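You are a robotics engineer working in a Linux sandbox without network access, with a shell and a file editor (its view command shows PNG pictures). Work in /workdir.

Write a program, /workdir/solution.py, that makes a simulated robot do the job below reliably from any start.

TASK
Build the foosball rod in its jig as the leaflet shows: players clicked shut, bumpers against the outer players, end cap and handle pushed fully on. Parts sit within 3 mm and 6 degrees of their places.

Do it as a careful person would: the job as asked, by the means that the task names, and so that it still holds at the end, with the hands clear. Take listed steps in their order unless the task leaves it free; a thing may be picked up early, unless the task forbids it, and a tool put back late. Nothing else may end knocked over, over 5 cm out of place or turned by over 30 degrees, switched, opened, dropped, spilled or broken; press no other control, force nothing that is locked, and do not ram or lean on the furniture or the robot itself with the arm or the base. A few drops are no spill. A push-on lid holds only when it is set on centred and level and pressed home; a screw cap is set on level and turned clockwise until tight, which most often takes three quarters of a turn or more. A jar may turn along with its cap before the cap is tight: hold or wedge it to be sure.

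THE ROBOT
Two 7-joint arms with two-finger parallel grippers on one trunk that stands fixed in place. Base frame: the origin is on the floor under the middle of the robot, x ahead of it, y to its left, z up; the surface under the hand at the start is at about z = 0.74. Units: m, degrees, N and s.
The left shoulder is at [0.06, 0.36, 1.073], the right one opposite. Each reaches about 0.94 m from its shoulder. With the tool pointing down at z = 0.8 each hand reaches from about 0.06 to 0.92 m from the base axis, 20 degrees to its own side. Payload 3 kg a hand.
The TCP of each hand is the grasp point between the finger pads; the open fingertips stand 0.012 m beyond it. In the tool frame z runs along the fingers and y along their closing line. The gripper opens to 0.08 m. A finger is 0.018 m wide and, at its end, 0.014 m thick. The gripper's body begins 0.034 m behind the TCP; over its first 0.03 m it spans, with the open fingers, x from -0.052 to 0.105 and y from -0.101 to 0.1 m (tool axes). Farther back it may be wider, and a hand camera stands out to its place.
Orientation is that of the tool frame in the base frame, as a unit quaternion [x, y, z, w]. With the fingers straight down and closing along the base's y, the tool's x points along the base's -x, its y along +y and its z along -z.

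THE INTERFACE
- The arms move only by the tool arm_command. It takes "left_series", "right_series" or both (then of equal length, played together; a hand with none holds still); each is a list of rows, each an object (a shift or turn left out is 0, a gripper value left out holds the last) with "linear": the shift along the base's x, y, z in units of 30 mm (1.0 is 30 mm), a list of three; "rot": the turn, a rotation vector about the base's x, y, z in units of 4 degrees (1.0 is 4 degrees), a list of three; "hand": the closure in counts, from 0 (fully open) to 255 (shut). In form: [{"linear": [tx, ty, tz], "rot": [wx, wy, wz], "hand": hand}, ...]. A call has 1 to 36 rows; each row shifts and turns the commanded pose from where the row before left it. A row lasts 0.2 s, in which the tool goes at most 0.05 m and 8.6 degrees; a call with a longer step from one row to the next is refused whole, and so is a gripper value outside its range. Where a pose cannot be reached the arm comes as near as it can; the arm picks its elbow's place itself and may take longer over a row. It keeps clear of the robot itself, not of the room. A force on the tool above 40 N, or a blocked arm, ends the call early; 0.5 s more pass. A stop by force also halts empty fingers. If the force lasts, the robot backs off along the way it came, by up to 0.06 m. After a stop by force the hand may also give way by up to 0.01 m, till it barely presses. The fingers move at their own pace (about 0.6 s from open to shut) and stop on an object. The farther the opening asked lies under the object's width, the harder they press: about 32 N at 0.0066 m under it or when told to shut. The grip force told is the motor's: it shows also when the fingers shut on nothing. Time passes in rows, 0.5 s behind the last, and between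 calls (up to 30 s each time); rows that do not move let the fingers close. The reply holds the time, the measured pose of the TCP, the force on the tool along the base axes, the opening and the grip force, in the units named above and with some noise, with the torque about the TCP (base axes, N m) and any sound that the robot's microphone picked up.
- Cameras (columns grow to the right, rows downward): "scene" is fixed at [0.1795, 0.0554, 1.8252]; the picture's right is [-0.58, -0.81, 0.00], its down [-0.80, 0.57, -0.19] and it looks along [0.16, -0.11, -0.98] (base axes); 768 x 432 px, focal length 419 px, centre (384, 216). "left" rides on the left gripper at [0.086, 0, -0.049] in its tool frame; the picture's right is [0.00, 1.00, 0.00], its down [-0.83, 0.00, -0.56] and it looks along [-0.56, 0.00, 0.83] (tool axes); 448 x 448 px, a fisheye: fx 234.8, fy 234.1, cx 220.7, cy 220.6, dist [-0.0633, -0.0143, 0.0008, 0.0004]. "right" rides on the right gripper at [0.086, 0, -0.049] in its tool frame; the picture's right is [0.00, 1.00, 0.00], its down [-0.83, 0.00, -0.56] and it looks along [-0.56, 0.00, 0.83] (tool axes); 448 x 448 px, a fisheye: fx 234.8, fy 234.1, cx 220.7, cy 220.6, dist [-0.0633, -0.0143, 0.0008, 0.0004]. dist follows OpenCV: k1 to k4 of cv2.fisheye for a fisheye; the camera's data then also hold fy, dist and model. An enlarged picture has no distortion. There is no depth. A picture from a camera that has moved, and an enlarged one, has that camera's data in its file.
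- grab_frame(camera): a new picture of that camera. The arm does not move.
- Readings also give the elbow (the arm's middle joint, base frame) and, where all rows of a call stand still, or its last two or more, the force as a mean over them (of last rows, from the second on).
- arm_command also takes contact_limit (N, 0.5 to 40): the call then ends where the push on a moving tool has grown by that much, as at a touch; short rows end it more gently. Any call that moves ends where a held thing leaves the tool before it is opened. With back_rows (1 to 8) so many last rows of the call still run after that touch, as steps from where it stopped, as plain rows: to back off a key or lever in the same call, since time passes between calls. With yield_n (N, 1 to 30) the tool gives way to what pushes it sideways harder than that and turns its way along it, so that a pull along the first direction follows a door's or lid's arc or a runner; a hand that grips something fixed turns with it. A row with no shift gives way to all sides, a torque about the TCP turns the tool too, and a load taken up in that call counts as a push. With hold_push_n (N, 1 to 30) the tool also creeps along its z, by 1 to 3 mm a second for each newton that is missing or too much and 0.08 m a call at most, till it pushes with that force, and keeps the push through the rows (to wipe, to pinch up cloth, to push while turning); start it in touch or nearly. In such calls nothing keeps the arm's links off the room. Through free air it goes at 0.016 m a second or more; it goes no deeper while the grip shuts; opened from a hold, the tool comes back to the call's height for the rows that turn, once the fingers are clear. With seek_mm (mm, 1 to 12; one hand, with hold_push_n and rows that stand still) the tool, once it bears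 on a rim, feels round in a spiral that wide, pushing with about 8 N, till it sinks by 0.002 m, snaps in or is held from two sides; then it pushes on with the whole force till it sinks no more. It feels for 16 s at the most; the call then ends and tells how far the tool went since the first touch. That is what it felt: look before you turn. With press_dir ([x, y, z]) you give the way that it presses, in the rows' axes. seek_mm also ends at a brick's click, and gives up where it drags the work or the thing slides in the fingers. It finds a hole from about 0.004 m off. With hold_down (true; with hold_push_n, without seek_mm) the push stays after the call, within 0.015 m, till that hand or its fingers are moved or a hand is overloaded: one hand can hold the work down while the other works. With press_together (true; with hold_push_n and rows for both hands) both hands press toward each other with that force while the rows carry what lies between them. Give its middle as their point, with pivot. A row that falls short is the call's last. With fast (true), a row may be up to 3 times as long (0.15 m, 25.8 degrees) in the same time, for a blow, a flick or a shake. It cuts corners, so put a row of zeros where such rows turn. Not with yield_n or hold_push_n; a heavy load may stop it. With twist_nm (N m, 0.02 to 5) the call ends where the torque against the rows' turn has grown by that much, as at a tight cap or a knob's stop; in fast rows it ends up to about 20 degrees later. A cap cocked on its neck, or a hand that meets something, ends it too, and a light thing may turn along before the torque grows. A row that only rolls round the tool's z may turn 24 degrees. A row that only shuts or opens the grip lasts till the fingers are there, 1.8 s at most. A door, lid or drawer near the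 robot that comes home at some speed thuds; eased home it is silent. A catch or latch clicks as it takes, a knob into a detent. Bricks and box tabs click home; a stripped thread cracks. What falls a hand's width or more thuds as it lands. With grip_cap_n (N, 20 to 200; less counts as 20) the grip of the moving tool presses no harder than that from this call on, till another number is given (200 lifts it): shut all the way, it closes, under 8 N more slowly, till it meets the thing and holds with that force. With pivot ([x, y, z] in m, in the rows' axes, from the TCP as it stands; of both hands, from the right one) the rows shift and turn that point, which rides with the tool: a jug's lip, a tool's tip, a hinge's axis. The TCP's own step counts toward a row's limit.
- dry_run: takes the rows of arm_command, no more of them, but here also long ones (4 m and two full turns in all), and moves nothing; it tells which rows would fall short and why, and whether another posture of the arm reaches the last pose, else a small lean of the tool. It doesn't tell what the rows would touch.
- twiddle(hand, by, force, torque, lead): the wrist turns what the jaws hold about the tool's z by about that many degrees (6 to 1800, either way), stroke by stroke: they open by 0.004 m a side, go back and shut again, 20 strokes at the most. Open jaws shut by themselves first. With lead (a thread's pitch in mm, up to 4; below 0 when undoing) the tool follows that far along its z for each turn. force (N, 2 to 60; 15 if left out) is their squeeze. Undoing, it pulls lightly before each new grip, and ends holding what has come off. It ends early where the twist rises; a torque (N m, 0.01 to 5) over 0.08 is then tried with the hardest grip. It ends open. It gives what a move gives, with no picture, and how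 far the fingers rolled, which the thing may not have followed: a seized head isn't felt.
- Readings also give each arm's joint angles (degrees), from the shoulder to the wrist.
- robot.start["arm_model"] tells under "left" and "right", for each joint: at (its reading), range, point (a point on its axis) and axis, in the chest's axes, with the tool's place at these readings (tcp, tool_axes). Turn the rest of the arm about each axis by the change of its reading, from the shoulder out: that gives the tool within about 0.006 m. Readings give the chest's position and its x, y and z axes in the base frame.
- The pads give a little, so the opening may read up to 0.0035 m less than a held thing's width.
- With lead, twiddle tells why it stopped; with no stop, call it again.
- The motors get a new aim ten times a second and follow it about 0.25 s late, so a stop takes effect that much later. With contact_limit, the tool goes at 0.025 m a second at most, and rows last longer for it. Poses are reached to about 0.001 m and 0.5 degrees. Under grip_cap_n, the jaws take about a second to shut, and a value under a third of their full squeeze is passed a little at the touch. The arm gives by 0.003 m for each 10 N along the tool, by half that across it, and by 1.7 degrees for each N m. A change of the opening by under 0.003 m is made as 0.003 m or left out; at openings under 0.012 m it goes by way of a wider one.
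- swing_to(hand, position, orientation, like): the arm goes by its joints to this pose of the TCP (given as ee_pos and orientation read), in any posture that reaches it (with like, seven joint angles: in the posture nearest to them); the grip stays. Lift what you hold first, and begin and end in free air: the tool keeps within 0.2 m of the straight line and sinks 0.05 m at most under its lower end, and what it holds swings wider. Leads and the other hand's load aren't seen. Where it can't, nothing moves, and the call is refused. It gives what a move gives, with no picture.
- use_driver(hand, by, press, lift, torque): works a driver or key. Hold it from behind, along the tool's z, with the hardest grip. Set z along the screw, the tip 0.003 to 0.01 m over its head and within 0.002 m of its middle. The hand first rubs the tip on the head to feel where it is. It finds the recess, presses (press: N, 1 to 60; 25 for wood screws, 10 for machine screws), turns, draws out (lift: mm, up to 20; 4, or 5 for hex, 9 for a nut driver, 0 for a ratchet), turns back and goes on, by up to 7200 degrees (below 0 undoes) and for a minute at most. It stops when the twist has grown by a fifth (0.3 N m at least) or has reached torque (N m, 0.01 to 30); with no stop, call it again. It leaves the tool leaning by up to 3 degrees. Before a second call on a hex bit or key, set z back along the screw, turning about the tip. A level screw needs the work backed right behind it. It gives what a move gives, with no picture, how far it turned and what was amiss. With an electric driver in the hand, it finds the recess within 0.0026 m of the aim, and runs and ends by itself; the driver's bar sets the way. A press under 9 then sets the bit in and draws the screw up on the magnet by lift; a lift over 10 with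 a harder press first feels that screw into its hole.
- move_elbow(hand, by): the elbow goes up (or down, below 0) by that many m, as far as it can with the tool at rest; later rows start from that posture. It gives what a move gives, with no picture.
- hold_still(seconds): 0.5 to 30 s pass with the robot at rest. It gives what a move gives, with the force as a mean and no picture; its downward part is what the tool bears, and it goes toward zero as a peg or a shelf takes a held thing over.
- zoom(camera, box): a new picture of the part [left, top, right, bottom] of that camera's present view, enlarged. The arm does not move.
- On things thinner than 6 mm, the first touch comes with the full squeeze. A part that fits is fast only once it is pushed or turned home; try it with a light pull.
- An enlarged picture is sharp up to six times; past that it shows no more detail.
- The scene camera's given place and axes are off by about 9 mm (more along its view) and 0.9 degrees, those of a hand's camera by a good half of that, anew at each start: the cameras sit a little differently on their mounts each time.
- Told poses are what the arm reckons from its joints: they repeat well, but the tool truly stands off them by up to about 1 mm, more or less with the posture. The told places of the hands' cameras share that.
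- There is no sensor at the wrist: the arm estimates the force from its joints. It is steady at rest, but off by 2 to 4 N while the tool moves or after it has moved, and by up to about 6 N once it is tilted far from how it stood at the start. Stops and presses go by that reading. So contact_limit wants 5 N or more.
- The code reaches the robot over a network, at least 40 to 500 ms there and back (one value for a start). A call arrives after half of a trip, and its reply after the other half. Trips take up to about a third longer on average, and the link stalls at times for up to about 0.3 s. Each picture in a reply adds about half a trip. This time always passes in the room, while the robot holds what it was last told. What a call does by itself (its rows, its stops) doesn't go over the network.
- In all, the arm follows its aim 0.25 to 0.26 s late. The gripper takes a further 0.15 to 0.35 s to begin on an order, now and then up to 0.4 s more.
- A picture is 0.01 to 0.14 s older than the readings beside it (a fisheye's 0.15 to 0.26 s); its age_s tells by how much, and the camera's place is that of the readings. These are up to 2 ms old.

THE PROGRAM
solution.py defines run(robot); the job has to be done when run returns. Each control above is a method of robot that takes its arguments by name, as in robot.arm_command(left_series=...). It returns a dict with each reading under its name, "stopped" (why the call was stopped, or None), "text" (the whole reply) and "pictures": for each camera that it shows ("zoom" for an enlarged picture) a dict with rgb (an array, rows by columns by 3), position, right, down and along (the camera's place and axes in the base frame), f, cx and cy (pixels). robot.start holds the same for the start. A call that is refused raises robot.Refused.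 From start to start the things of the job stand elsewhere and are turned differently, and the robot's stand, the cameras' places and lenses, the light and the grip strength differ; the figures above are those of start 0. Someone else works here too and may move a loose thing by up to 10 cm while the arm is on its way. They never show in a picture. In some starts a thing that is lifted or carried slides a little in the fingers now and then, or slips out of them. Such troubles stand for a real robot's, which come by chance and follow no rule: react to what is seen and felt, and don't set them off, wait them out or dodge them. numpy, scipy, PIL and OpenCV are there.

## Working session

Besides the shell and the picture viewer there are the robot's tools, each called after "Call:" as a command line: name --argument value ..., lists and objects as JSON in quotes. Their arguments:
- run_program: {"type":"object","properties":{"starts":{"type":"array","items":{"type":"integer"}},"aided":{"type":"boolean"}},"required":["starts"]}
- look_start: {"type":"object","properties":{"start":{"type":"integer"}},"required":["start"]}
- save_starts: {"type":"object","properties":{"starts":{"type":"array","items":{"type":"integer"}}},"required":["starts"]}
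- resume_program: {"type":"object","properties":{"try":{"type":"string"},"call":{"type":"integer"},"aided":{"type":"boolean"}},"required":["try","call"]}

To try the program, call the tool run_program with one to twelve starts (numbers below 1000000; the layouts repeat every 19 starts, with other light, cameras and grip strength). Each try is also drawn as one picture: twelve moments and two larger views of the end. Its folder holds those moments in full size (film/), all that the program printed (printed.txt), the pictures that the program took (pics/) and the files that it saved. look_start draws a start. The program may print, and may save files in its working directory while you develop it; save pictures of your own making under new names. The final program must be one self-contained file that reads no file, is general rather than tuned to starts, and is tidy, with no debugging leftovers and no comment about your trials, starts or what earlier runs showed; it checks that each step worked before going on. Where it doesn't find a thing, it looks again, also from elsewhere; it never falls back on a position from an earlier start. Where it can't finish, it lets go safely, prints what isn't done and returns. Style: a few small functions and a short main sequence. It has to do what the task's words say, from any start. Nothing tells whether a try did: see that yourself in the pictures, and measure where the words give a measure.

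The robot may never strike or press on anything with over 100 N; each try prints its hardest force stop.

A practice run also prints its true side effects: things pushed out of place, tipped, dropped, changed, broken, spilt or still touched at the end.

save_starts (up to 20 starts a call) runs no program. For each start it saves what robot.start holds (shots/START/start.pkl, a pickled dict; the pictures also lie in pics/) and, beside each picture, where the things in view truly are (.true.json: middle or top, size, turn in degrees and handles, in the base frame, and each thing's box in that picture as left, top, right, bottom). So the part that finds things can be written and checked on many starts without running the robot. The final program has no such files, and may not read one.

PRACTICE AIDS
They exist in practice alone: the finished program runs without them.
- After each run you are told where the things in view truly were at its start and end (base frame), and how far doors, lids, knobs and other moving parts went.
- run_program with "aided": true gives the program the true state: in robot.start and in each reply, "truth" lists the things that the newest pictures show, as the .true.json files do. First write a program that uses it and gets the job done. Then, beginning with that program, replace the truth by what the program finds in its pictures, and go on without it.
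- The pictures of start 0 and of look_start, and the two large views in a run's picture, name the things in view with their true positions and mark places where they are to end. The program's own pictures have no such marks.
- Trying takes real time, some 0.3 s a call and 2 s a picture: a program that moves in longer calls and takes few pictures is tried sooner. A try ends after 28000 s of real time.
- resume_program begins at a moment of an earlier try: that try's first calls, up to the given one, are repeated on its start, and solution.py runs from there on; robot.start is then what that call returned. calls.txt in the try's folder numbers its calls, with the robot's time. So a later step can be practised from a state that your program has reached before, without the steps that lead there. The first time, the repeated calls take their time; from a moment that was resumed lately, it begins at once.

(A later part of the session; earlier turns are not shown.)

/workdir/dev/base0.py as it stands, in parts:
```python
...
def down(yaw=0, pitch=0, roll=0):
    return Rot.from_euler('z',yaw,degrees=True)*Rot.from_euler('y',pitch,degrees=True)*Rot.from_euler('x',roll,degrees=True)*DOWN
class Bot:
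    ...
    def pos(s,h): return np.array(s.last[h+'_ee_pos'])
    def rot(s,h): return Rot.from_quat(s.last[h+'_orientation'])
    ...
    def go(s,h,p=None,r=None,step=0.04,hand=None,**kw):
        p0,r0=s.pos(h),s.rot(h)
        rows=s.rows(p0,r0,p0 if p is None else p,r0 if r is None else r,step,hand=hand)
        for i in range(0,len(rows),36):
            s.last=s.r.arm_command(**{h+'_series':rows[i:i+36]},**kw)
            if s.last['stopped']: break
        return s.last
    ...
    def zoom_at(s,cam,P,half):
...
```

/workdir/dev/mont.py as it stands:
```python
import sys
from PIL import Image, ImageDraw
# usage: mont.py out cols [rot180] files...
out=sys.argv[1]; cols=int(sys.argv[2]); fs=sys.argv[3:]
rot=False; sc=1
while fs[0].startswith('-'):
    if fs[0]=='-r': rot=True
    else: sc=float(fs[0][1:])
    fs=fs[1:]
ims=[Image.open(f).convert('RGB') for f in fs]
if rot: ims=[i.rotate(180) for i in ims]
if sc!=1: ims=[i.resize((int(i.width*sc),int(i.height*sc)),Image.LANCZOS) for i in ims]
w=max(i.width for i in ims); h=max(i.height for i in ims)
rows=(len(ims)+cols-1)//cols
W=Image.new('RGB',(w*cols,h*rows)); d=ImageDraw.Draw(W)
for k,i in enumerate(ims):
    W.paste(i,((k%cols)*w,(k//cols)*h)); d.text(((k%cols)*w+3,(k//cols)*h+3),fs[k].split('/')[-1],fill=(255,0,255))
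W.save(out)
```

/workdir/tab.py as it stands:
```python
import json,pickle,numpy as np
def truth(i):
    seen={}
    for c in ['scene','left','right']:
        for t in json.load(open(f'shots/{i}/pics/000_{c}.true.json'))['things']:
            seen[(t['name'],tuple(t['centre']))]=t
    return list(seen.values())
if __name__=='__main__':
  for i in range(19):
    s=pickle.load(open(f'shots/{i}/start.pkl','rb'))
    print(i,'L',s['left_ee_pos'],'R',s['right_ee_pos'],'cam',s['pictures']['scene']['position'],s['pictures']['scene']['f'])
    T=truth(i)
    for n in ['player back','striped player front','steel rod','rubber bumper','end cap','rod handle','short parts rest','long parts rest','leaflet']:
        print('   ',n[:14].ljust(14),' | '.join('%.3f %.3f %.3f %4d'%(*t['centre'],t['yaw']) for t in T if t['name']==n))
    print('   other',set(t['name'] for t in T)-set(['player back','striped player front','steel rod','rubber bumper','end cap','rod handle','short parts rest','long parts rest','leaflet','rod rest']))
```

Call:
run_program --starts '[0]' --aided true

```text
start 0: the program ran to its end; ended at 27 s after 28 calls; force stops 0; side effects: none; picture: runs/004_start0/film.png
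truly, at the start (base frame, m): player back middle [0.372, 0.227, 0.748], turned -76.0 degrees; player back middle [0.554, 0.283, 0.748], turned 89.0 degrees; player back middle [0.402, 0.117, 0.748], turned 98.0 degrees; steel rod middle [0.625, -0.127, 0.768], turned 3.0 degrees; rubber bumper middle [0.523, 0.117, 0.757], turned 95.0 degrees; rubber bumper middle [0.526, -0.379, 0.757], turned 9.0 degrees; end cap middle [0.516, 0.203, 0.756], turned -85.0 degrees; striped player front middle [0.438, -0.432, 0.745], turned -66.0 degrees; striped player front middle [0.384, -0.354, 0.745], turned -79.0 degrees; striped player front middle [0.447, -0.56, 0.745], turned -161.0 degrees; rod handle middle [0.543, -0.48, 0.76], turned 100.0 degrees; short parts rest middle [0.52, 0.161, 0.744], turned -85.0 degrees; rod rest middle [0.625, -0.127, 0.754], turned -87.0 degrees; long parts rest middle [0.538, -0.448, 0.744], turned -81.0 degrees; lid middle [0.97, 0.39, 0.893], turned -80.0 degrees; leaflet middle [0.803, -0.09, 0.873], turned -97.0 degrees
truly, at the end (base frame, m): player back middle [0.372, 0.227, 0.748], turned -76.0 degrees; player back middle [0.554, 0.283, 0.748], turned 89.0 degrees; player back middle [0.402, 0.117, 0.748], turned 98.0 degrees; steel rod middle [0.625, -0.127, 0.768], turned 3.0 degrees; rubber bumper middle [0.523, 0.117, 0.757], turned 95.0 degrees; rubber bumper middle [0.526, -0.379, 0.757], turned 9.0 degrees; end cap middle [0.516, 0.203, 0.756], turned -85.0 degrees; striped player front middle [0.438, -0.432, 0.745], turned -66.0 degrees; striped player front middle [0.384, -0.354, 0.745], turned -79.0 degrees; striped player front middle [0.447, -0.56, 0.745], turned -161.0 degrees; rod handle middle [0.543, -0.48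, 0.76], turned 100.0 degrees; short parts rest middle [0.52, 0.161, 0.744], turned -85.0 degrees; long parts rest middle [0.538, -0.448, 0.744], turned -81.0 degrees; rod rest middle [0.625, -0.127, 0.754], turned -87.0 degrees; leaflet middle [0.803, -0.09, 0.873], turned -97.0 degrees
01]), 'along': array([ 5.619e-01, -2.000e-04, -8.272e-01]), 'f': 447.2, 'cx': 456.7, 'cy': 151.3, 'age_s': 0.2} 1.90 times; it has an f, cx and cy of its own
 t=15.4 right [0.5303, -0.3297, 0.8302] [ -0.34  -0.13 -80.18] F [-1.1, -0.5, -0.4] T [-0.06, -0.2, -0.13] w 0.08 0.1 stop None [] ["right joints allow a turn about the tool's z of: [80.0, -330.0]"]
zoom [145, 236, 265, 356] {'position': array([ 0.5151, -0.2451,  0.8788]), 'right': array([ 0.9849,  0.1732, -0.004 ]), 'down': array([ 0.1452, -0.8133,  0.5634]), 'along': array([ 0.0944, -0.5554, -0.8262]), 'f': 693.1, 'cx': 284.0, 'cy': -46.1, 'age_s': 0.189} 2.95 times; it has an f, cx and cy of its own
 t=18.2 left [0.4302, 0.1201, 0.8206] [ 0.11  0.   -0.11] F [0.9, -0.8, 0.8] T [0.07, 0.03, 0.08] w 0.08 0.1 stop None [] ["left joints allow a turn about the tool's z of: [290.0, -130.0]"]
zoom [104, 76, 324, 296] {'position': array([0.3441, 0.1204, 0.869 ]), 'right': array([2.8e-03, 1.0e+00, 7.0e-04]), 'down': array([ 0.8268, -0.0027,  0.5624]), 'along': array([ 0.5624, -0.0009, -0.8268]), 'f': 349.0, 'cx': 241.6, 'cy': 308.0, 'age_s': 0.176} 1.49 times; it has an f, cx and cy of its own
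 t=21.5 left [0.4105, 0.1602, 0.8005] [ 8.000e-02 -8.000e-02 -9.008e+01] F [-0.9, -3.1, 2.0] T [0.6, -0.16, -0.03] w 0.08 0.1 stop None [] ["left joints allow a turn about the tool's z of: [200.0, -230.0]"]
zoom [128, 214, 288, 374] {'position': array([0.4101, 0.2463, 0.8487]), 'right': array([ 1.    , -0.0015,  0.0021]), 'down': array([-0.0025, -0.8262,  0.5635]), 'along': array([ 8.000e-04, -5.635e-01, -8.262e-01]), 'f': 489.0, 'cx': 264.0, 'cy': 14.5, 'age_s': 0.179} 2.08 times; it has an f, cx and cy of its own
 t=26.8 left [0.5202, 0.1303, 0.8186] [-0.16 -0.   89.92] F [-2.0, -1.6, 0.5] T [0.07, -0.28, -0.01] w 0.08 0.0 stop None [] ["left joints allow a turn about the tool's z of: [10.0, -360.0]"]
zoom [181, 259, 271, 349] {'position': array([0.5201, 0.0444, 0.8676]), 'right': array([-1.    ,  0.0011, -0.0026]), 'down': array([-6.000e-04,  8.269e-01,  5.623e-01]), 'along': array([ 0.0027,  0.5623, -0.8269]), 'f': 939.0, 'cx': 198.1, 'cy': -155.7, 'age_s': 0.169} 4.00 times; it has an f, cx and cy of its own
zoom [171, 171, 261, 261] {'position': array([0.5203, 0.0445, 0.8675]), 'right': array([-1.0e+00, -7.0e-04, -2.6e-03]), 'down': array([-0.002 ,  0.827 ,  0.5622]), 'along': array([ 0.0017,  0.5622, -0.827 ]), 'f': 1126.8, 'cx': 247.9, 'cy': 247.6, 'age_s': 0.152} 4.80 times; it has an f, cx and cy of its own
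```

```bash
cd /workdir; ls runs/004_start0/pics/*.png; python3 dev/mont.py pics/m.png 3 -r $(ls runs/004_start0/pics/*.png | tail -n +4 | head -9);  python3 dev/mont.py pics/m2.png 3 -r $(ls runs/004_start0/pics/*.png | tail -n +13)
```

```text
runs/004_start0/pics/000_left.png
runs/004_start0/pics/000_right.png
runs/004_start0/pics/000_scene.png
runs/004_start0/pics/003_zoom.png
runs/004_start0/pics/004_zoom.png
runs/004_start0/pics/007_right.png
runs/004_start0/pics/008_zoom.png
runs/004_start0/pics/009_zoom.png
runs/004_start0/pics/010_zoom.png
runs/004_start0/pics/012_right.png
runs/004_start0/pics/013_zoom.png
runs/004_start0/pics/017_right.png
runs/004_start0/pics/018_zoom.png
runs/004_start0/pics/019_zoom.png
runs/004_start0/pics/021_right.png
runs/004_start0/pics/022_zoom.png
runs/004_start0/pics/025_left.png
runs/004_start0/pics/026_zoom.png
runs/004_start0/pics/028_zoom.png
runs/004_start0/pics/031_zoom.png
runs/004_start0/pics/032_zoom.png
```

View /workdir/pics/m.png

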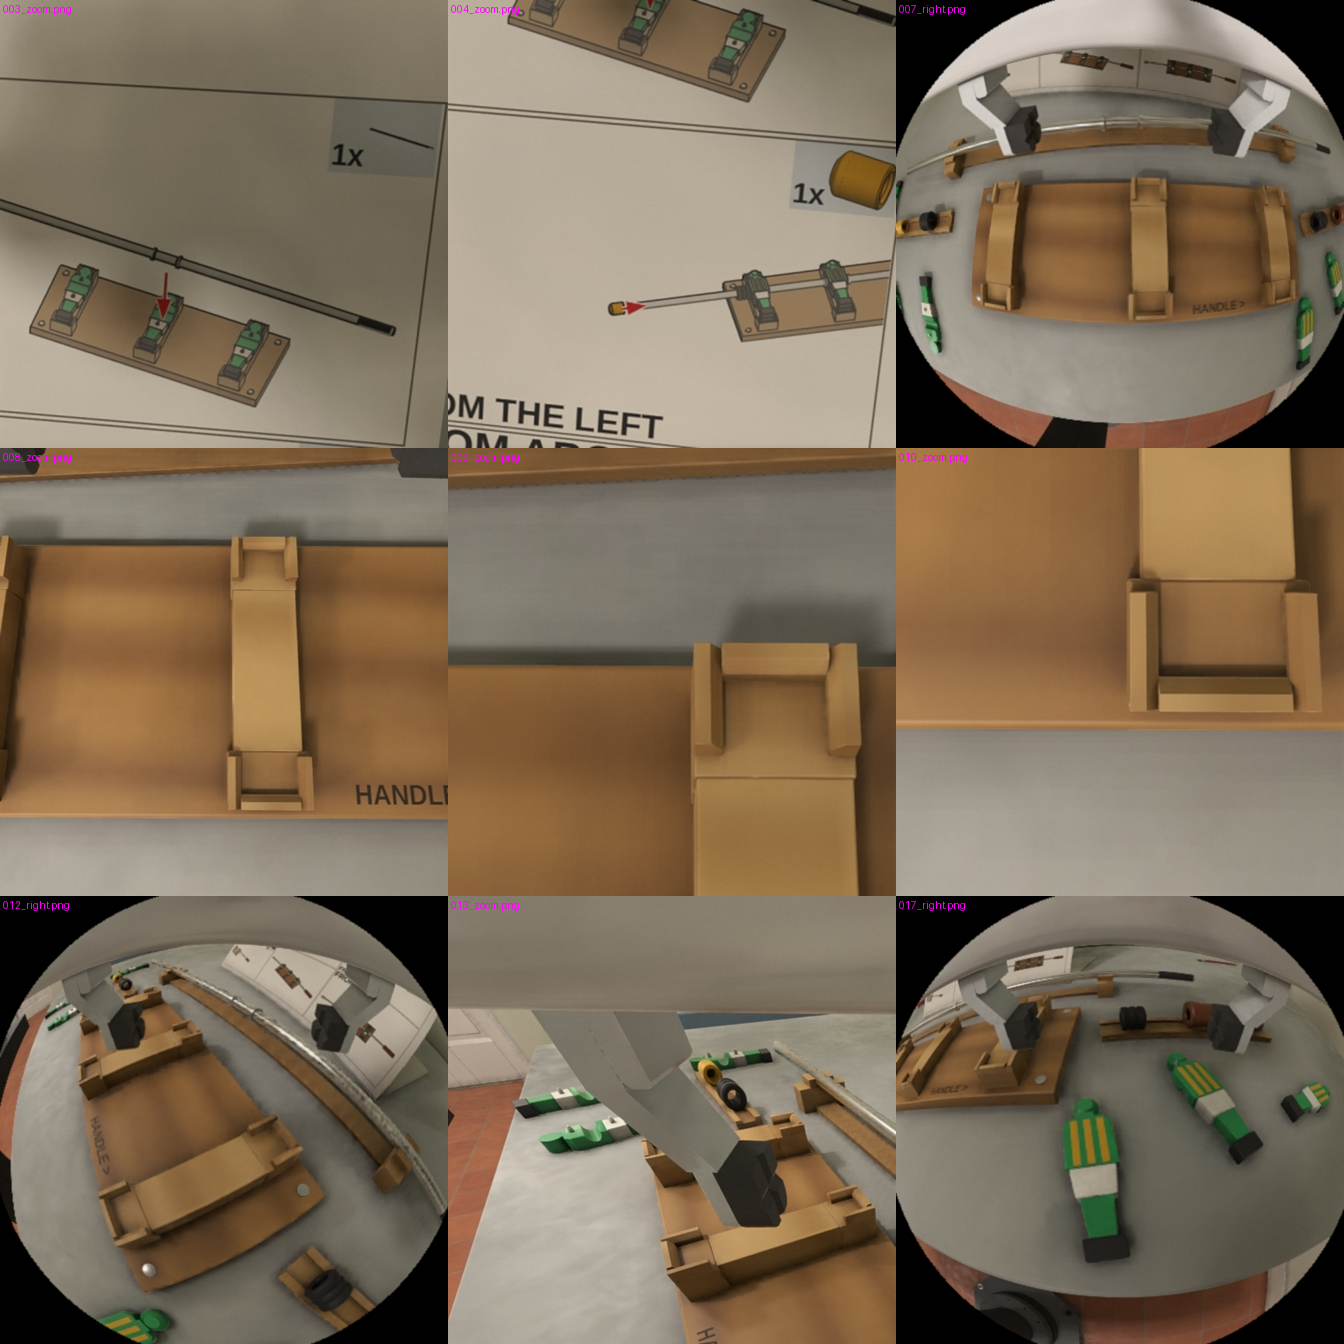

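View /workdir/pics/m2.png

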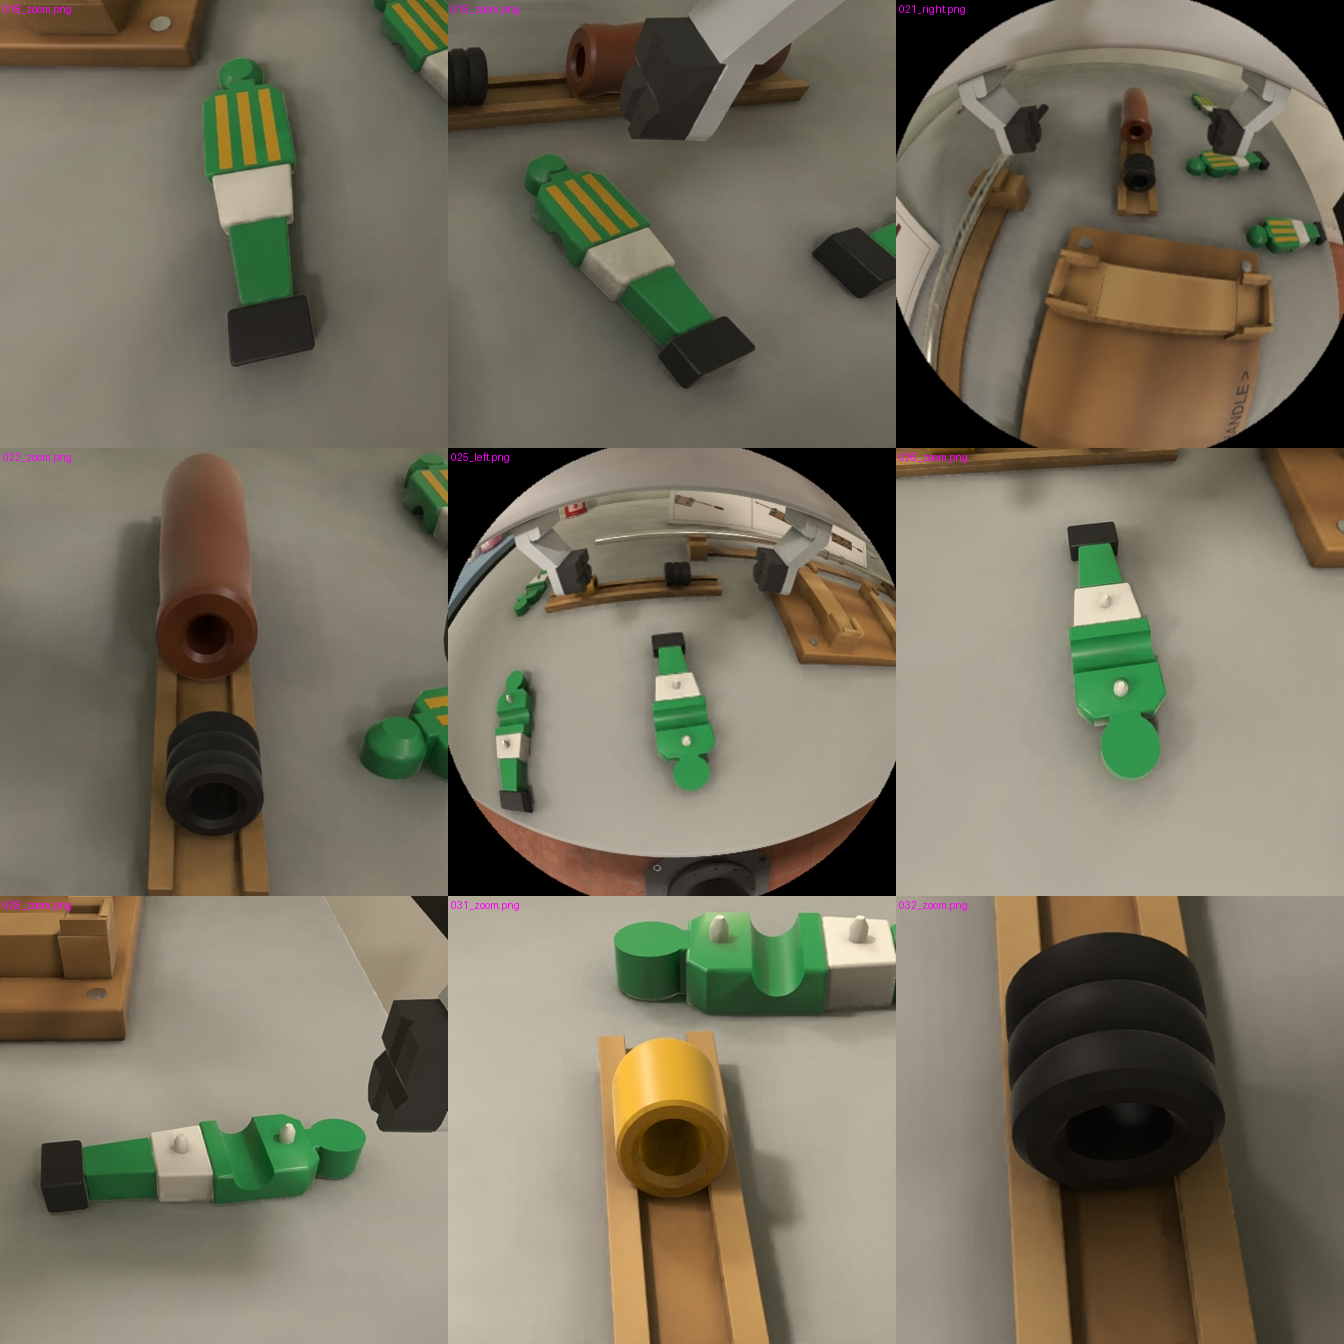

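```bash
cd /workdir; python3 - <<'EOF'
from tab import truth
import collections
d=collections.defaultdict(set)
for i in range(19):
    for t in truth(i): d[t['name']].add((tuple(t['size']),t['centre'][2]))
for k,v in d.items(): print(k,v)
EOF
cat dev/base0.py > solution.py; cat >> solution.py <<'EOF'
def run(robot):
    b=Bot(robot)
    b.go('left',[0.45,0.35,1.0])
    def err(h,p,r,tag):
        print(tag,'%.1f'%b.last['time'],np.round((b.pos(h)-p)*1000,1),np.round(np.degrees((b.rot(h)*r.inv()).as_rotvec()),2),b.last[h+'_contact_force'])
    for p,r in [([0.5,-0.13,0.86],down(3,0)),([0.5,-0.13,0.81],down(3,0)),([0.45,-0.4,0.80],down(-70,0))]:
        b.go('right',p,r); err('right',p,r,'move')
        b.last=robot.hold_still(seconds=0.5); err('right',p,r,'hold')
        b.last=robot.arm_command(right_series=[{}]); err('right',p,r,'zero')
        b.last=robot.arm_command(right_series=[{}]); err('right',p,r,'zero')
        for k in range(3):
            b.go('right',p,r); err('right',p,r,'corr')
    for k in range(6):
        b.last=robot.arm_command(right_series=[{'linear':[0.01,0,0]}]); err('right',p,r,'+0.3mm')
    for k in range(6):
        b.last=robot.arm_command(right_series=[{'linear':[-0.01,0,0]}]); err('right',p,r,'-0.3mm')
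    print(b.last)
    print(robot.dry_run(right_series=[{'rot':[0,0,40]}]))
    print(robot.dry_run(right_series=[{'rot':[0,0,-30]},{'rot':[0,0,-30]}]))
EOF
```

```text
player back {((0.03, 0.104, 0.016), 0.748)}
steel rod {((0.017, 0.017, 0.684), 0.768)}
rubber bumper {((0.024, 0.024, 0.022), 0.757)}
end cap {((0.021, 0.021, 0.024), 0.756)}
striped player front {((0.03, 0.104, 0.011), 0.745)}
rod handle {((0.03, 0.03, 0.095), 0.76)}
short parts rest {((0.17, 0.026, 0.008), 0.744)}
rod rest {((0.46, 0.052, 0.029), 0.754)}
long parts rest {((0.2, 0.029, 0.008), 0.744)}
lid {((0.066, 0.066, 0.046), 0.893)}
leaflet {((0.42, 0.193, 0.265), 0.873)}
pencil {((0.172, 0.008, 0.008), 0.744)}
```

Call:
run_program --starts '[0]' --aided true

```text
start 0: the program ran to its end; ended at 33 s after 36 calls; force stops 0; side effects: none; picture: runs/005_start0/film.png
truly, at the start (base frame, m): player back middle [0.372, 0.227, 0.748], turned -76.0 degrees; player back middle [0.554, 0.283, 0.748], turned 89.0 degrees; player back middle [0.402, 0.117, 0.748], turned 98.0 degrees; steel rod middle [0.625, -0.127, 0.768], turned 3.0 degrees; rubber bumper middle [0.523, 0.117, 0.757], turned 95.0 degrees; rubber bumper middle [0.526, -0.379, 0.757], turned 9.0 degrees; end cap middle [0.516, 0.203, 0.756], turned -85.0 degrees; striped player front middle [0.438, -0.432, 0.745], turned -66.0 degrees; striped player front middle [0.384, -0.354, 0.745], turned -79.0 degrees; striped player front middle [0.447, -0.56, 0.745], turned -161.0 degrees; rod handle middle [0.543, -0.48, 0.76], turned 100.0 degrees; short parts rest middle [0.52, 0.161, 0.744], turned -85.0 degrees; rod rest middle [0.625, -0.127, 0.754], turned -87.0 degrees; long parts rest middle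 [0.538, -0.448, 0.744], turned -81.0 degrees; lid middle [0.97, 0.39, 0.893], turned -80.0 degrees; leaflet middle [0.803, -0.09, 0.873], turned -97.0 degrees
truly, at the end (base frame, m): player back middle [0.372, 0.227, 0.748], turned -76.0 degrees; player back middle [0.554, 0.283, 0.748], turned 89.0 degrees; player back middle [0.402, 0.117, 0.748], turned 98.0 degrees; steel rod middle [0.625, -0.127, 0.768], turned 3.0 degrees; rubber bumper middle [0.523, 0.117, 0.757], turned 95.0 degrees; rubber bumper middle [0.526, -0.379, 0.757], turned 9.0 degrees; end cap middle [0.516, 0.203, 0.756], turned -85.0 degrees; striped player front middle [0.438, -0.432, 0.745], turned -66.0 degrees; striped player front middle [0.384, -0.354, 0.745], turned -79.0 degrees; striped player front middle [0.447, -0.56, 0.745], turned -161.0 degrees; rod handle middle [0.543, -0.48, 0.76], turned 100.0 degrees; long parts rest middle [0.538, -0.448, 0.744], turned -81.0 degrees; short parts rest middle [0.52, 0.161, 0.744], turned -85.0 degrees; rod rest middle [0.625, -0.127, 0.754], turned -87.0 degrees
87.0, 'tilt': 0, 'foot_top_z': [0.74, 0.769]}], 'pictures': {}}
{'stopped': None, 'text': 'right hand would fall short: row 1, 2 (row 1: joint 7 at its end (1 is at the shoulder); short by 0.001 m and 12.0 degrees; another posture of the arm reaches the last pose)', 'right hand would fall short': 'row 1, 2 (row 1: joint 7 at its end (1 is at the shoulder); short by 0.001 m and 12.0 degrees; another posture of the arm reaches the last pose)', 'truth': [{'name': 'player back', 'centre': [0.372, 0.227, 0.748], 'size': [0.03, 0.104, 0.016], 'yaw': -76.0, 'tilt': 0, 'foot_top_z': [0.74, 0.756]}, {'name': 'player back', 'centre': [0.554, 0.283, 0.748], 'size': [0.03, 0.104, 0.016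], 'yaw': 89.0, 'tilt': 0, 'foot_top_z': [0.74, 0.756]}, {'name': 'player back', 'centre': [0.402, 0.117, 0.748], 'size': [0.03, 0.104, 0.016], 'yaw': 98.0, 'tilt': 0, 'foot_top_z': [0.74, 0.756]}, {'name': 'steel rod', 'centre': [0.625, -0.127, 0.768], 'size': [0.017, 0.017, 0.684], 'yaw': 3.0, 'tilt': 90, 'foot_top_z': [0.759, 0.777]}, {'name': 'rubber bumper', 'centre': [0.523, 0.117, 0.757], 'size': [0.024, 0.024, 0.022], 'yaw': 95.0, 'tilt': 90, 'foot_top_z': [0.745, 0.769]}, {'name': 'rubber bumper', 'centre': [0.526, -0.379, 0.757], 'size': [0.024, 0.024, 0.022], 'yaw': 9.0, 'tilt': 90, 'foot_top_z': [0.744, 0.77]}, {'name': 'end cap', 'centre': [0.516, 0.203, 0.756], 'size': [0.021, 0.021, 0.024], 'yaw': -85.0, 'tilt': 89, 'foot_top_z': [0.745, 0.766]}, {'name': 'striped player front', 'centre': [0.438, -0.432, 0.745], 'size': [0.03, 0.104, 0.011], 'yaw': -66.0, 'tilt': 0, 'foot_top_z': [0.74, 0.751]}, {'name': 'striped player front', 'centre': [0.384, -0.354, 0.745], 'size': [0.03, 0.104, 0.011], 'yaw': -79.0, 'tilt': 0, 'foot_top_z': [0.74, 0.751]}, {'name': 'striped player front', 'centre': [0.447, -0.56, 0.745], 'size': [0.03, 0.104, 0.011], 'yaw': -161.0, 'tilt': 0, 'foot_top_z': [0.74, 0.751]}, {'name': 'rod handle', 'centre': [0.543, -0.48, 0.76], 'size': [0.03, 0.03, 0.095], 'yaw': 100.0, 'tilt': 90, 'foot_top_z': [0.745, 0.775]}, {'name': 'long parts rest', 'centre': [0.538, -0.448, 0.744], 'size': [0.2, 0.029, 0.008], 'yaw': -81.0, 'tilt': 0, 'foot_top_z': [0.74, 0.748]}, {'name': 'short parts rest', 'centre': [0.52, 0.161, 0.744], 'size': [0.17, 0.026, 0.008], 'yaw': -85.0, 'tilt': 0, 'foot_top_z': [0.74, 0.748]}, {'name': 'rod rest', 'centre': [0.625, -0.127, 0.754], 'size': [0.46, 0.052, 0.029], 'yaw': -87.0, 'tilt': 0, 'foot_top_z': [0.74, 0.769]}],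 'pictures': {}}
```

```bash
cd /workdir; cut -c1-900 runs/005_start0/printed.txt; head -20 runs/005_start0/calls.txt | cut -c1-200
```

```text
move 4.0 [-0.6 -0.1  0.6] [ 0.   -0.11 -0.02] [0.9, 0.0, -1.3]
hold 5.1 [-0.5 -0.1  0.4] [ 0.12 -0.23 -0.02] [1.0, -0.1, -1.7]
zero 5.9 [-0.5 -0.1  0.4] [ 0.12 -0.23 -0.02] [1.1, -0.1, -1.6]
zero 6.7 [-0.5 -0.1  0.4] [ 0.12 -0.23 -0.02] [1.2, 0.0, -1.7]
corr 7.4 [0.5 0.  0. ] [ 0.12 -0.23 -0.02] [0.4, 0.1, -0.7]
corr 8.2 [0.6 0.2 0. ] [-0.35  0.22 -0.02] [-0.3, 0.4, -1.1]
corr 9.0 [-0.3 -0.9  0. ] [0.22 0.24 0.09] [-0.3, 0.9, -1.1]
move 10.0 [-0.4  0.3 -0.3] [-0.23 -0.12 -0.02] [-0.4, 0.4, -1.3]
hold 11.1 [-0.6  0.3 -0.3] [-0.23 -0.12 -0.02] [-0.3, 0.3, -1.4]
zero 11.9 [-0.6  0.3 -0.3] [-0.23 -0.12 -0.02] [-0.3, 0.4, -1.5]
zero 12.7 [-0.6  0.3 -0.3] [-0.23 -0.12 -0.02] [-0.3, 0.2, -1.5]
corr 13.5 [-0.6  0.3 -0.3] [-0.23 -0.12 -0.02] [-0.5, 0.2, -1.4]
corr 14.4 [1.2 0.2 0.3] [ 0.46  0.01 -0.02] [0.4, 1.6, -2.3]
corr 15.2 [0.1 0.1 0. ] [ 0.11  0.35 -0.02] [1.9, 1.0, -0.9]
move 17.9 [-0.5 -1.3  0.1] [-0.19  0.13 -0.05] [2.0, -0.5, -1.5]
hold 18.9 [-0.5 -0.9 -0.1] [-0.19  0.13  0.11] [1.3, -0.5, -1.2]
zero 19.7 [-0.5 -0.9 -0.1] [-0.19  0.13  0.11] [1.1, -0.4, -1.4]
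zero 20.5 [-0.5 -0.9 -0.1] [-0.19  0.13  0.11] [1.1, -0.7, -1.3]
corr 21.3 [0.6 0.3 0. ] [-0.19  0.13  0.11] [0.3, -1.0, -1.5]
corr 22.1 [-0.2  0.9 -0.1] [ 0.19 -0.13  0.11] [1.2, -0.8, -0.8]
corr 22.9 [ 0.1 -0.4  0. ] [ 0.19 -0.13 -0.37] [1.6, -0.4, -1.5]
+0.3mm 23.7 [ 0.1 -0.3  0. ] [ 0.19 -0.13 -0.37] [1.5, -0.3, -1.6]
+0.3mm 24.5 [ 0.1 -0.3  0. ] [ 0.19 -0.13 -0.37] [1.5, -0.4, -1.4]
+0.3mm 25.3 [ 0.5 -0.7  0. ] [ 0.19 -0.13 -0.37] [0.7, -0.3, -2.0]
+0.3mm 26.1 [ 0.6 -0.6  0.1] [ 0.19 -0.13 -0.37] [0.6, -0.3, -1.9]
+0.3mm 26.8 [ 1.9 -0.6 -0.2] [ 0.19 -0.13 -0.37] [-0.1, 0.1, -1.4]
+0.3mm 27.6 [ 1.4 -0.8  0. ] [ 0.19 -0.13 -0.37] [0.2, 0.3, -1.0]
-0.3mm 28.4 [ 1.4 -0.8  0. ] [ 0.19 -0.13 -0.37] [0.2, -0.1, -0.9]
-0.3mm 29.2 [ 1.4 -0.8  0. ] [ 0.19 -0.13 -0.37] [0.2, 0.0, -0.8]
-0.3mm 30.0 [ 0.9 -0.4  0. ] [ 0.19 -0.13 -0.37] [0.5, 0.2, 0.0]
-0.3mm 30.8 [ 0.9 -0.4  0. ] [ 0.19 -0.13 -0.37] [0.4, 0.2, -0.1]
-0.3mm 31.6 [ 0.8 -0.4  0. ] [ 0.19 -0.13 -0.37] [0.4, 0.2, -0.6]
-0.3mm 32.4 [-0.5 -0.8  0.2] [ 0.19 -0.13 -0.37] [0.7, -0.5, -0.6]
{'stopped': None, 'text': "time: 32.4\nleft_ee_pos: [0.4498, 0.3502, 0.9999]\nleft_orientation: [0.0, 1.0, 0.0, 0.0]\nleft_contact_force: [0.5, -1.6, 2.5]\nleft_ft_torque: [0.11, 0.02, -0.12]\nleft_gripper_width: 0.08\nleft_grip_force: 0.2\nleft_joint angles: [2.9, -22.0, -1.4, 153.1, -0.7, 48.9, 2.0]\nleft_elbow: [0.0179, 0.3642, 1.3971]\nright_ee_pos: [0.4495, -0.4008, 0.8002]\nright_orientation: [0.576, 0.817, 0.002, 0.0]\nright_contact_force: [0.7, -0.5, -0.6]\nright_ft_torque: [0.01, 0.05, -0.1]\nright_gripper_width: 0.08\nright_grip_force: 0.0\nright_joint angles: [3.3, 11.7, -7.4, 156.6, 8.1, 11.7, 58.5]\nright_elbow: [0.2053, -0.3619, 1.3661]\nright joints allow a turn about the tool's z of: [100.0, -320.0]\nchest position: [0.0001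, 0.0, 1.0732]\nchest axes: [[1.0, 0.0, 0.0001], [0.0, 1.0, 0.0], [-0.0001, 0.0, 1.0]]", 'time': 32.4, 'left_ee_pos': [0.4498, 0.3502, 0.9999], 'left_o
{'stopped': None, 'text': 'every row is in reach', 'every row is in reach': '', 'truth': [{'name': 'player back', 'centre': [0.372, 0.227, 0.748], 'size': [0.03, 0.104, 0.016], 'yaw': -76.0, 'tilt': 0, 'foot_top_z': [0.74, 0.756]}, {'name': 'player back', 'centre': [0.554, 0.283, 0.748], 'size': [0.03, 0.104, 0.016], 'yaw': 89.0, 'tilt': 0, 'foot_top_z': [0.74, 0.756]}, {'name': 'player back', 'centre': [0.402, 0.117, 0.748], 'size': [0.03, 0.104, 0.016], 'yaw': 98.0, 'tilt': 0, 'foot_top_z': [0.74, 0.756]}, {'name': 'steel rod', 'centre': [0.625, -0.127, 0.768], 'size': [0.017, 0.017, 0.684], 'yaw': 3.0, 'tilt': 90, 'foot_top_z': [0.759, 0.777]}, {'name': 'rubber bumper', 'centre': [0.523, 0.117, 0.757], 'size': [0.024, 0.024, 0.022], 'yaw': 95.0, 'tilt': 90, 'foot_top_z': [0.745, 0.769]}, {'name': 'rubber bumper', 'centre': [0.526, -0.379, 0.757], 'size': [0.024, 0.024, 0.022], 'yaw': 
{'stopped': None, 'text': 'right hand would fall short: row 1, 2 (row 1: joint 7 at its end (1 is at the shoulder); short by 0.001 m and 12.0 degrees; another posture of the arm reaches the last pose)', 'right hand would fall short': 'row 1, 2 (row 1: joint 7 at its end (1 is at the shoulder); short by 0.001 m and 12.0 degrees; another posture of the arm reaches the last pose)', 'truth': [{'name': 'player back', 'centre': [0.372, 0.227, 0.748], 'size': [0.03, 0.104, 0.016], 'yaw': -76.0, 'tilt': 0, 'foot_top_z': [0.74, 0.756]}, {'name': 'player back', 'centre': [0.554, 0.283, 0.748], 'size': [0.03, 0.104, 0.016], 'yaw': 89.0, 'tilt': 0, 'foot_top_z': [0.74, 0.756]}, {'name': 'player back', 'centre': [0.402, 0.117, 0.748], 'size': [0.03, 0.104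, 0.016], 'yaw': 98.0, 'tilt': 0, 'foot_top_z': [0.74, 0.756]}, {'name': 'steel rod', 'centre': [0.625, -0.127, 0.768], 'size': [0.017, 0.017, 0.684
1 2.0 s arm_command
2 4.0 s arm_command
3 5.1 s hold_still
4 5.9 s arm_command
5 6.7 s arm_command
6 7.4 s arm_command
7 8.2 s arm_command
8 9.0 s arm_command
9 10.0 s arm_command
10 11.1 s hold_still
11 11.9 s arm_command
12 12.7 s arm_command
13 13.5 s arm_command
14 14.4 s arm_command
15 15.2 s arm_command
16 17.9 s arm_command
17 18.9 s hold_still
18 19.7 s arm_command
19 20.5 s arm_command
20 21.3 s arm_command
```

```bash
cd /workdir; cat dev/base0.py > solution.py; cat >> solution.py <<'EOF'
def look(b,h,P,dist,yaw,tilt,half=None):
    # camera axis tilted by `tilt` from the vertical, aimed at P
    R=down(yaw,34.2-tilt)
    c=np.array(P)-dist*R.apply([-.562,0,.827])
    p=c-R.apply([0.086,0,-0.049])
    print('look',np.round(p,3))
    b.go(h,p,R); b.last=b.r.hold_still(seconds=0.5)
    if half is None: b.r.grab_frame(camera=h)
    else: b.zoom_at(h,P,half)
def run(robot):
    b=Bot(robot)
    J=np.array([0.50,-0.11,0.755])
    b.go('left',[0.45,0.4,1.0])
    for yaw,tilt,d in [(0,0,0.3),(0,30,0.3),(50,10,0.3),(80,35,0.3),(-50,10,0.3),(-80,30,0.3),(0,10,0.22)]:
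        look(b,'right',J,d,yaw,tilt); b.zoom_at('right',J,150)
    for dy in (0.0,0.13,-0.13):
        look(b,'right',J+[0,dy,0.015],0.19,0,0,80)
    look(b,'right',J+[0,0,0.015],0.19,80,45,80)
    look(b,'right',J+[0.045,0,0.015],0.19,0,45,40)
    look(b,'right',J+[-0.045,0,0.015],0.19,0,45,40)
    look(b,'right',[0.625,-0.127,0.768],0.19,0,0,45)
    look(b,'right',[0.625,-0.127,0.768],0.19,0,34,45)
    look(b,'right',[0.642,-0.44,0.768],0.19,0,0,70)
    look(b,'right',[0.642,-0.44,0.768],0.19,0,40,70)
    look(b,'right',[0.535,-0.445,0.76],0.19,0,0,110)
    look(b,'right',[0.384,-0.354,0.75],0.19,0,0,80)
    look(b,'right',[0.384,-0.354,0.75],0.19,-80,45,80)
    b.go('right',[0.45,-0.45,1.0],down())
    for yaw,tilt,d in [(0,0,0.3),(0,30,0.3),(-50,10,0.3),(-80,35,0.3),(50,10,0.3),(0,10,0.22)]:
        look(b,'left',J,d,yaw,tilt); b.zoom_at('left',J,150)
    look(b,'left',[0.402,0.117,0.75],0.19,0,0,80)
    look(b,'left',[0.402,0.117,0.75],0.19,-80,45,80)
    look(b,'left',[0.52,0.16,0.756],0.19,0,0,80)
    look(b,'left',[0.607,0.21,0.768],0.19,0,0,40)
    look(b,'left',[0.607,0.21,0.768],0.15,-87,45,40)
EOF
```

```text
(no output)
```

Call:
run_program --starts '[0]' --aided true

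```text
start 0: the program ran to its end; ended at 116 s after 108 calls; force stops 0; side effects: none; picture: runs/006_start0/film.png
truly, at the start (base frame, m): player back middle [0.372, 0.227, 0.748], turned -76.0 degrees; player back middle [0.554, 0.283, 0.748], turned 89.0 degrees; player back middle [0.402, 0.117, 0.748], turned 98.0 degrees; steel rod middle [0.625, -0.127, 0.768], turned 3.0 degrees; rubber bumper middle [0.523, 0.117, 0.757], turned 95.0 degrees; rubber bumper middle [0.526, -0.379, 0.757], turned 9.0 degrees; end cap middle [0.516, 0.203, 0.756], turned -85.0 degrees; striped player front middle [0.438, -0.432, 0.745], turned -66.0 degrees; striped player front middle [0.384, -0.354, 0.745], turned -79.0 degrees; striped player front middle [0.447, -0.56, 0.745], turned -161.0 degrees; rod handle middle [0.543, -0.48, 0.76], turned 100.0 degrees; short parts rest middle [0.52, 0.161, 0.744], turned -85.0 degrees; rod rest middle [0.625, -0.127, 0.754], turned -87.0 degrees; long parts rest middle [0.538, -0.448, 0.744], turned -81.0 degrees; lid middle [0.97, 0.39, 0.893], turned -80.0 degrees; leaflet middle [0.803, -0.09, 0.873], turned -97.0 degrees
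truly, at the end (base frame, m): player back middle [0.372, 0.227, 0.748], turned -76.0 degrees; player back middle [0.554, 0.283, 0.748], turned 89.0 degrees; player back middle [0.402, 0.117, 0.748], turned 98.0 degrees; steel rod middle [0.625, -0.127, 0.768], turned 3.0 degrees; rubber bumper middle [0.523, 0.117, 0.757], turned 95.0 degrees; rubber bumper middle [0.526, -0.379, 0.757], turned 9.0 degrees; end cap middle [0.516, 0.203, 0.756], turned -85.0 degrees; striped player front middle [0.438, -0.432, 0.745], turned -66.0 degrees; striped player front middle [0.384, -0.354, 0.745], turned -79.0 degrees; striped player front middle [0.447, -0.56, 0.745], turned -161.0 degrees; rod handle middle [0.543, -0.48, 0.76], turned 100.0 degrees; short parts rest middle [0.52, 0.161, 0.744], turned -85.0 degrees; long parts rest middle [0.538, -0.448, 0.744], turned -81.0 degrees; rod rest middle [0.625, -0.127, 0.754], turned -87.0 degrees; leaflet middle [0.803, -0.09, 0.873], turned -97.0 degrees; penetrating oil can middle [0.97, 0.39, 0.821], turned -80.0 degrees
-0.8058,  0.5753]), 'along': array([ 0.1048, -0.5657, -0.818 ]), 'f': 212.5, 'cx': 228.3, 'cy': 225.4, 'age_s': 0.165} 0.91 times; it has an f, cx and cy of its own
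look [ 0.504 -0.105  0.97 ]
zoom [72, 71, 372, 371] {'position': array([ 0.4655, -0.1505,  1.0496]), 'right': array([-0.7631,  0.6463, -0.0069]), 'down': array([0.6358, 0.7526, 0.1714]), 'along': array([ 0.116 ,  0.1263, -0.9852]), 'f': 212.9, 'cx': 220.4, 'cy': 222.7, 'age_s': 0.161} 0.91 times; it has an f, cx and cy of its own
look [ 0.52  -0.11   0.892]
zoom [70, 70, 370, 370] {'position': array([ 0.461 , -0.1102,  0.9707]), 'right': array([4.0e-04, 1.0e+00, 1.5e-03]), 'down': array([ 9.842e-01, -6.000e-04,  1.770e-01]), 'along': array([ 0.177 ,  0.0014, -0.9842]), 'f': 213.6, 'cx': 225.7, 'cy': 225.5, 'age_s': 0.184} 0.91 times; it has an f, cx and cy of its own
look [0.446 0.117 0.851]
zoom [140, 139, 300, 299] {'position': array([0.4019, 0.116 , 0.9401]), 'right': array([0.0054, 1.    , 0.004 ]), 'down': array([ 1.    , -0.0054,  0.0023]), 'along': array([ 0.0023,  0.004 , -1.    ]), 'f': 592.2, 'cx': 226.0, 'cy': 228.8, 'age_s': 0.176} 2.52 times; it has an f, cx and cy of its own
look [0.395 0.157 0.852]
zoom [141, 141, 301, 301] {'position': array([0.3784, 0.2496, 0.8846]), 'right': array([ 0.9848,  0.1739, -0.0036]), 'down': array([ 0.1259, -0.6975,  0.7056]), 'along': array([ 0.1201, -0.6952, -0.7086]), 'f': 592.6, 'cx': 222.9, 'cy': 222.6, 'age_s': 0.181} 2.52 times; it has an f, cx and cy of its own
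look [0.564 0.16  0.857]
zoom [140, 139, 300, 299] {'position': array([0.5201, 0.1607, 0.9459]), 'right': array([ 0.0038,  1.    , -0.0032]), 'down': array([ 1.    , -0.0038,  0.0013]), 'along': array([ 0.0012, -0.0032, -1.    ]), 'f': 592.2, 'cx': 226.0, 'cy': 228.8, 'age_s': 0.162} 2.52 times; it has an f, cx and cy of its own
look [0.651 0.21  0.869]
zoom [181, 181, 261, 261] {'position': array([0.6059, 0.2103, 0.9576]), 'right': array([ 0.0035,  1.    , -0.0034]), 'down': array([ 1.0e+00, -3.5e-03,  8.0e-04]), 'along': array([ 7.0e-04, -3.4e-03, -1.0e+00]), 'f': 1282.3, 'cx': 221.9, 'cy': 221.5, 'age_s': 0.179} 5.46 times; it has an f, cx and cy of its own
look [0.606 0.222 0.842]
zoom [179, 178, 259, 258] {'position': array([0.6018, 0.315 , 0.875 ]), 'right': array([ 0.9985,  0.055 , -0.0043]), 'down': array([ 0.042 , -0.7068,  0.7061]), 'along': array([ 0.0358, -0.7053, -0.7081]), 'f': 1280.1, 'cx': 233.8, 'cy': 238.9, 'age_s': 0.16} 5.45 times; it has an f, cx and cy of its own
```

```bash
cd /workdir; ls runs/006_start0/pics/*.png | xargs -n1 basename | tr '\n' ' '; python3 dev/mont.py pics/m.png 4 -r -0.75 $(ls runs/006_start0/pics/*.png | tail -n +4 | head -14)
```

```text
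000_left.png 000_right.png 000_scene.png 005_right.png 006_zoom.png 009_right.png 010_zoom.png 014_right.png 015_zoom.png 018_right.png 019_zoom.png 023_right.png 024_zoom.png 027_right.png 028_zoom.png 032_right.png 033_zoom.png 036_zoom.png 040_zoom.png 043_zoom.png 047_zoom.png 050_zoom.png 054_zoom.png 058_zoom.png 061_zoom.png 065_zoom.png 068_zoom.png 072_zoom.png 075_zoom.png 079_zoom.png 084_left.png 085_zoom.png 088_left.png 089_zoom.png 093_left.png 094_zoom.png 097_left.png 098_zoom.png 102_left.png 103_zoom.png 106_left.png 107_zoom.png 111_zoom.png 115_zoom.png 118_zoom.png 122_zoom.png 125_zoom.png 
```

View /workdir/pics/m.png

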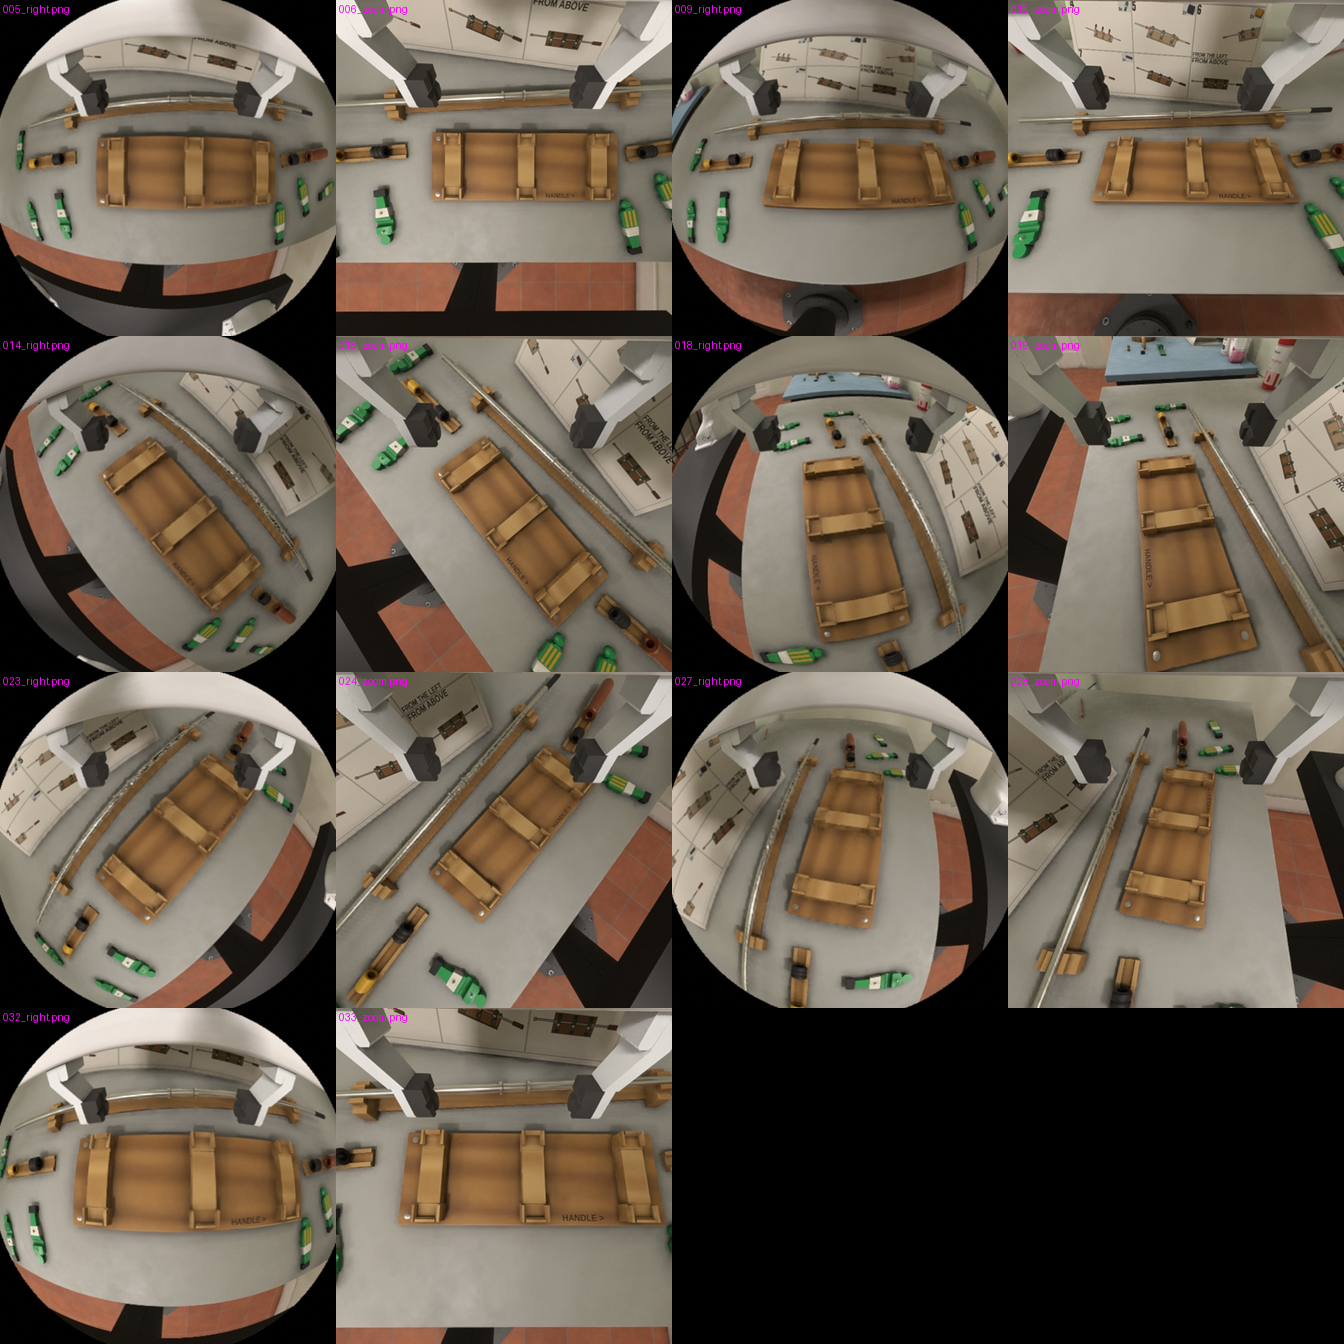

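```bash
cd /workdir; P=runs/006_start0/pics; python3 dev/mont.py pics/m.png 3 -r $P/0{36,47,50,54,58,61,65,72,75}_zoom.png; python3 dev/mont.py pics/m2.png 3 -r $P/{079,111,115,118,122,125}_zoom.png
```

```text
(no output)
```

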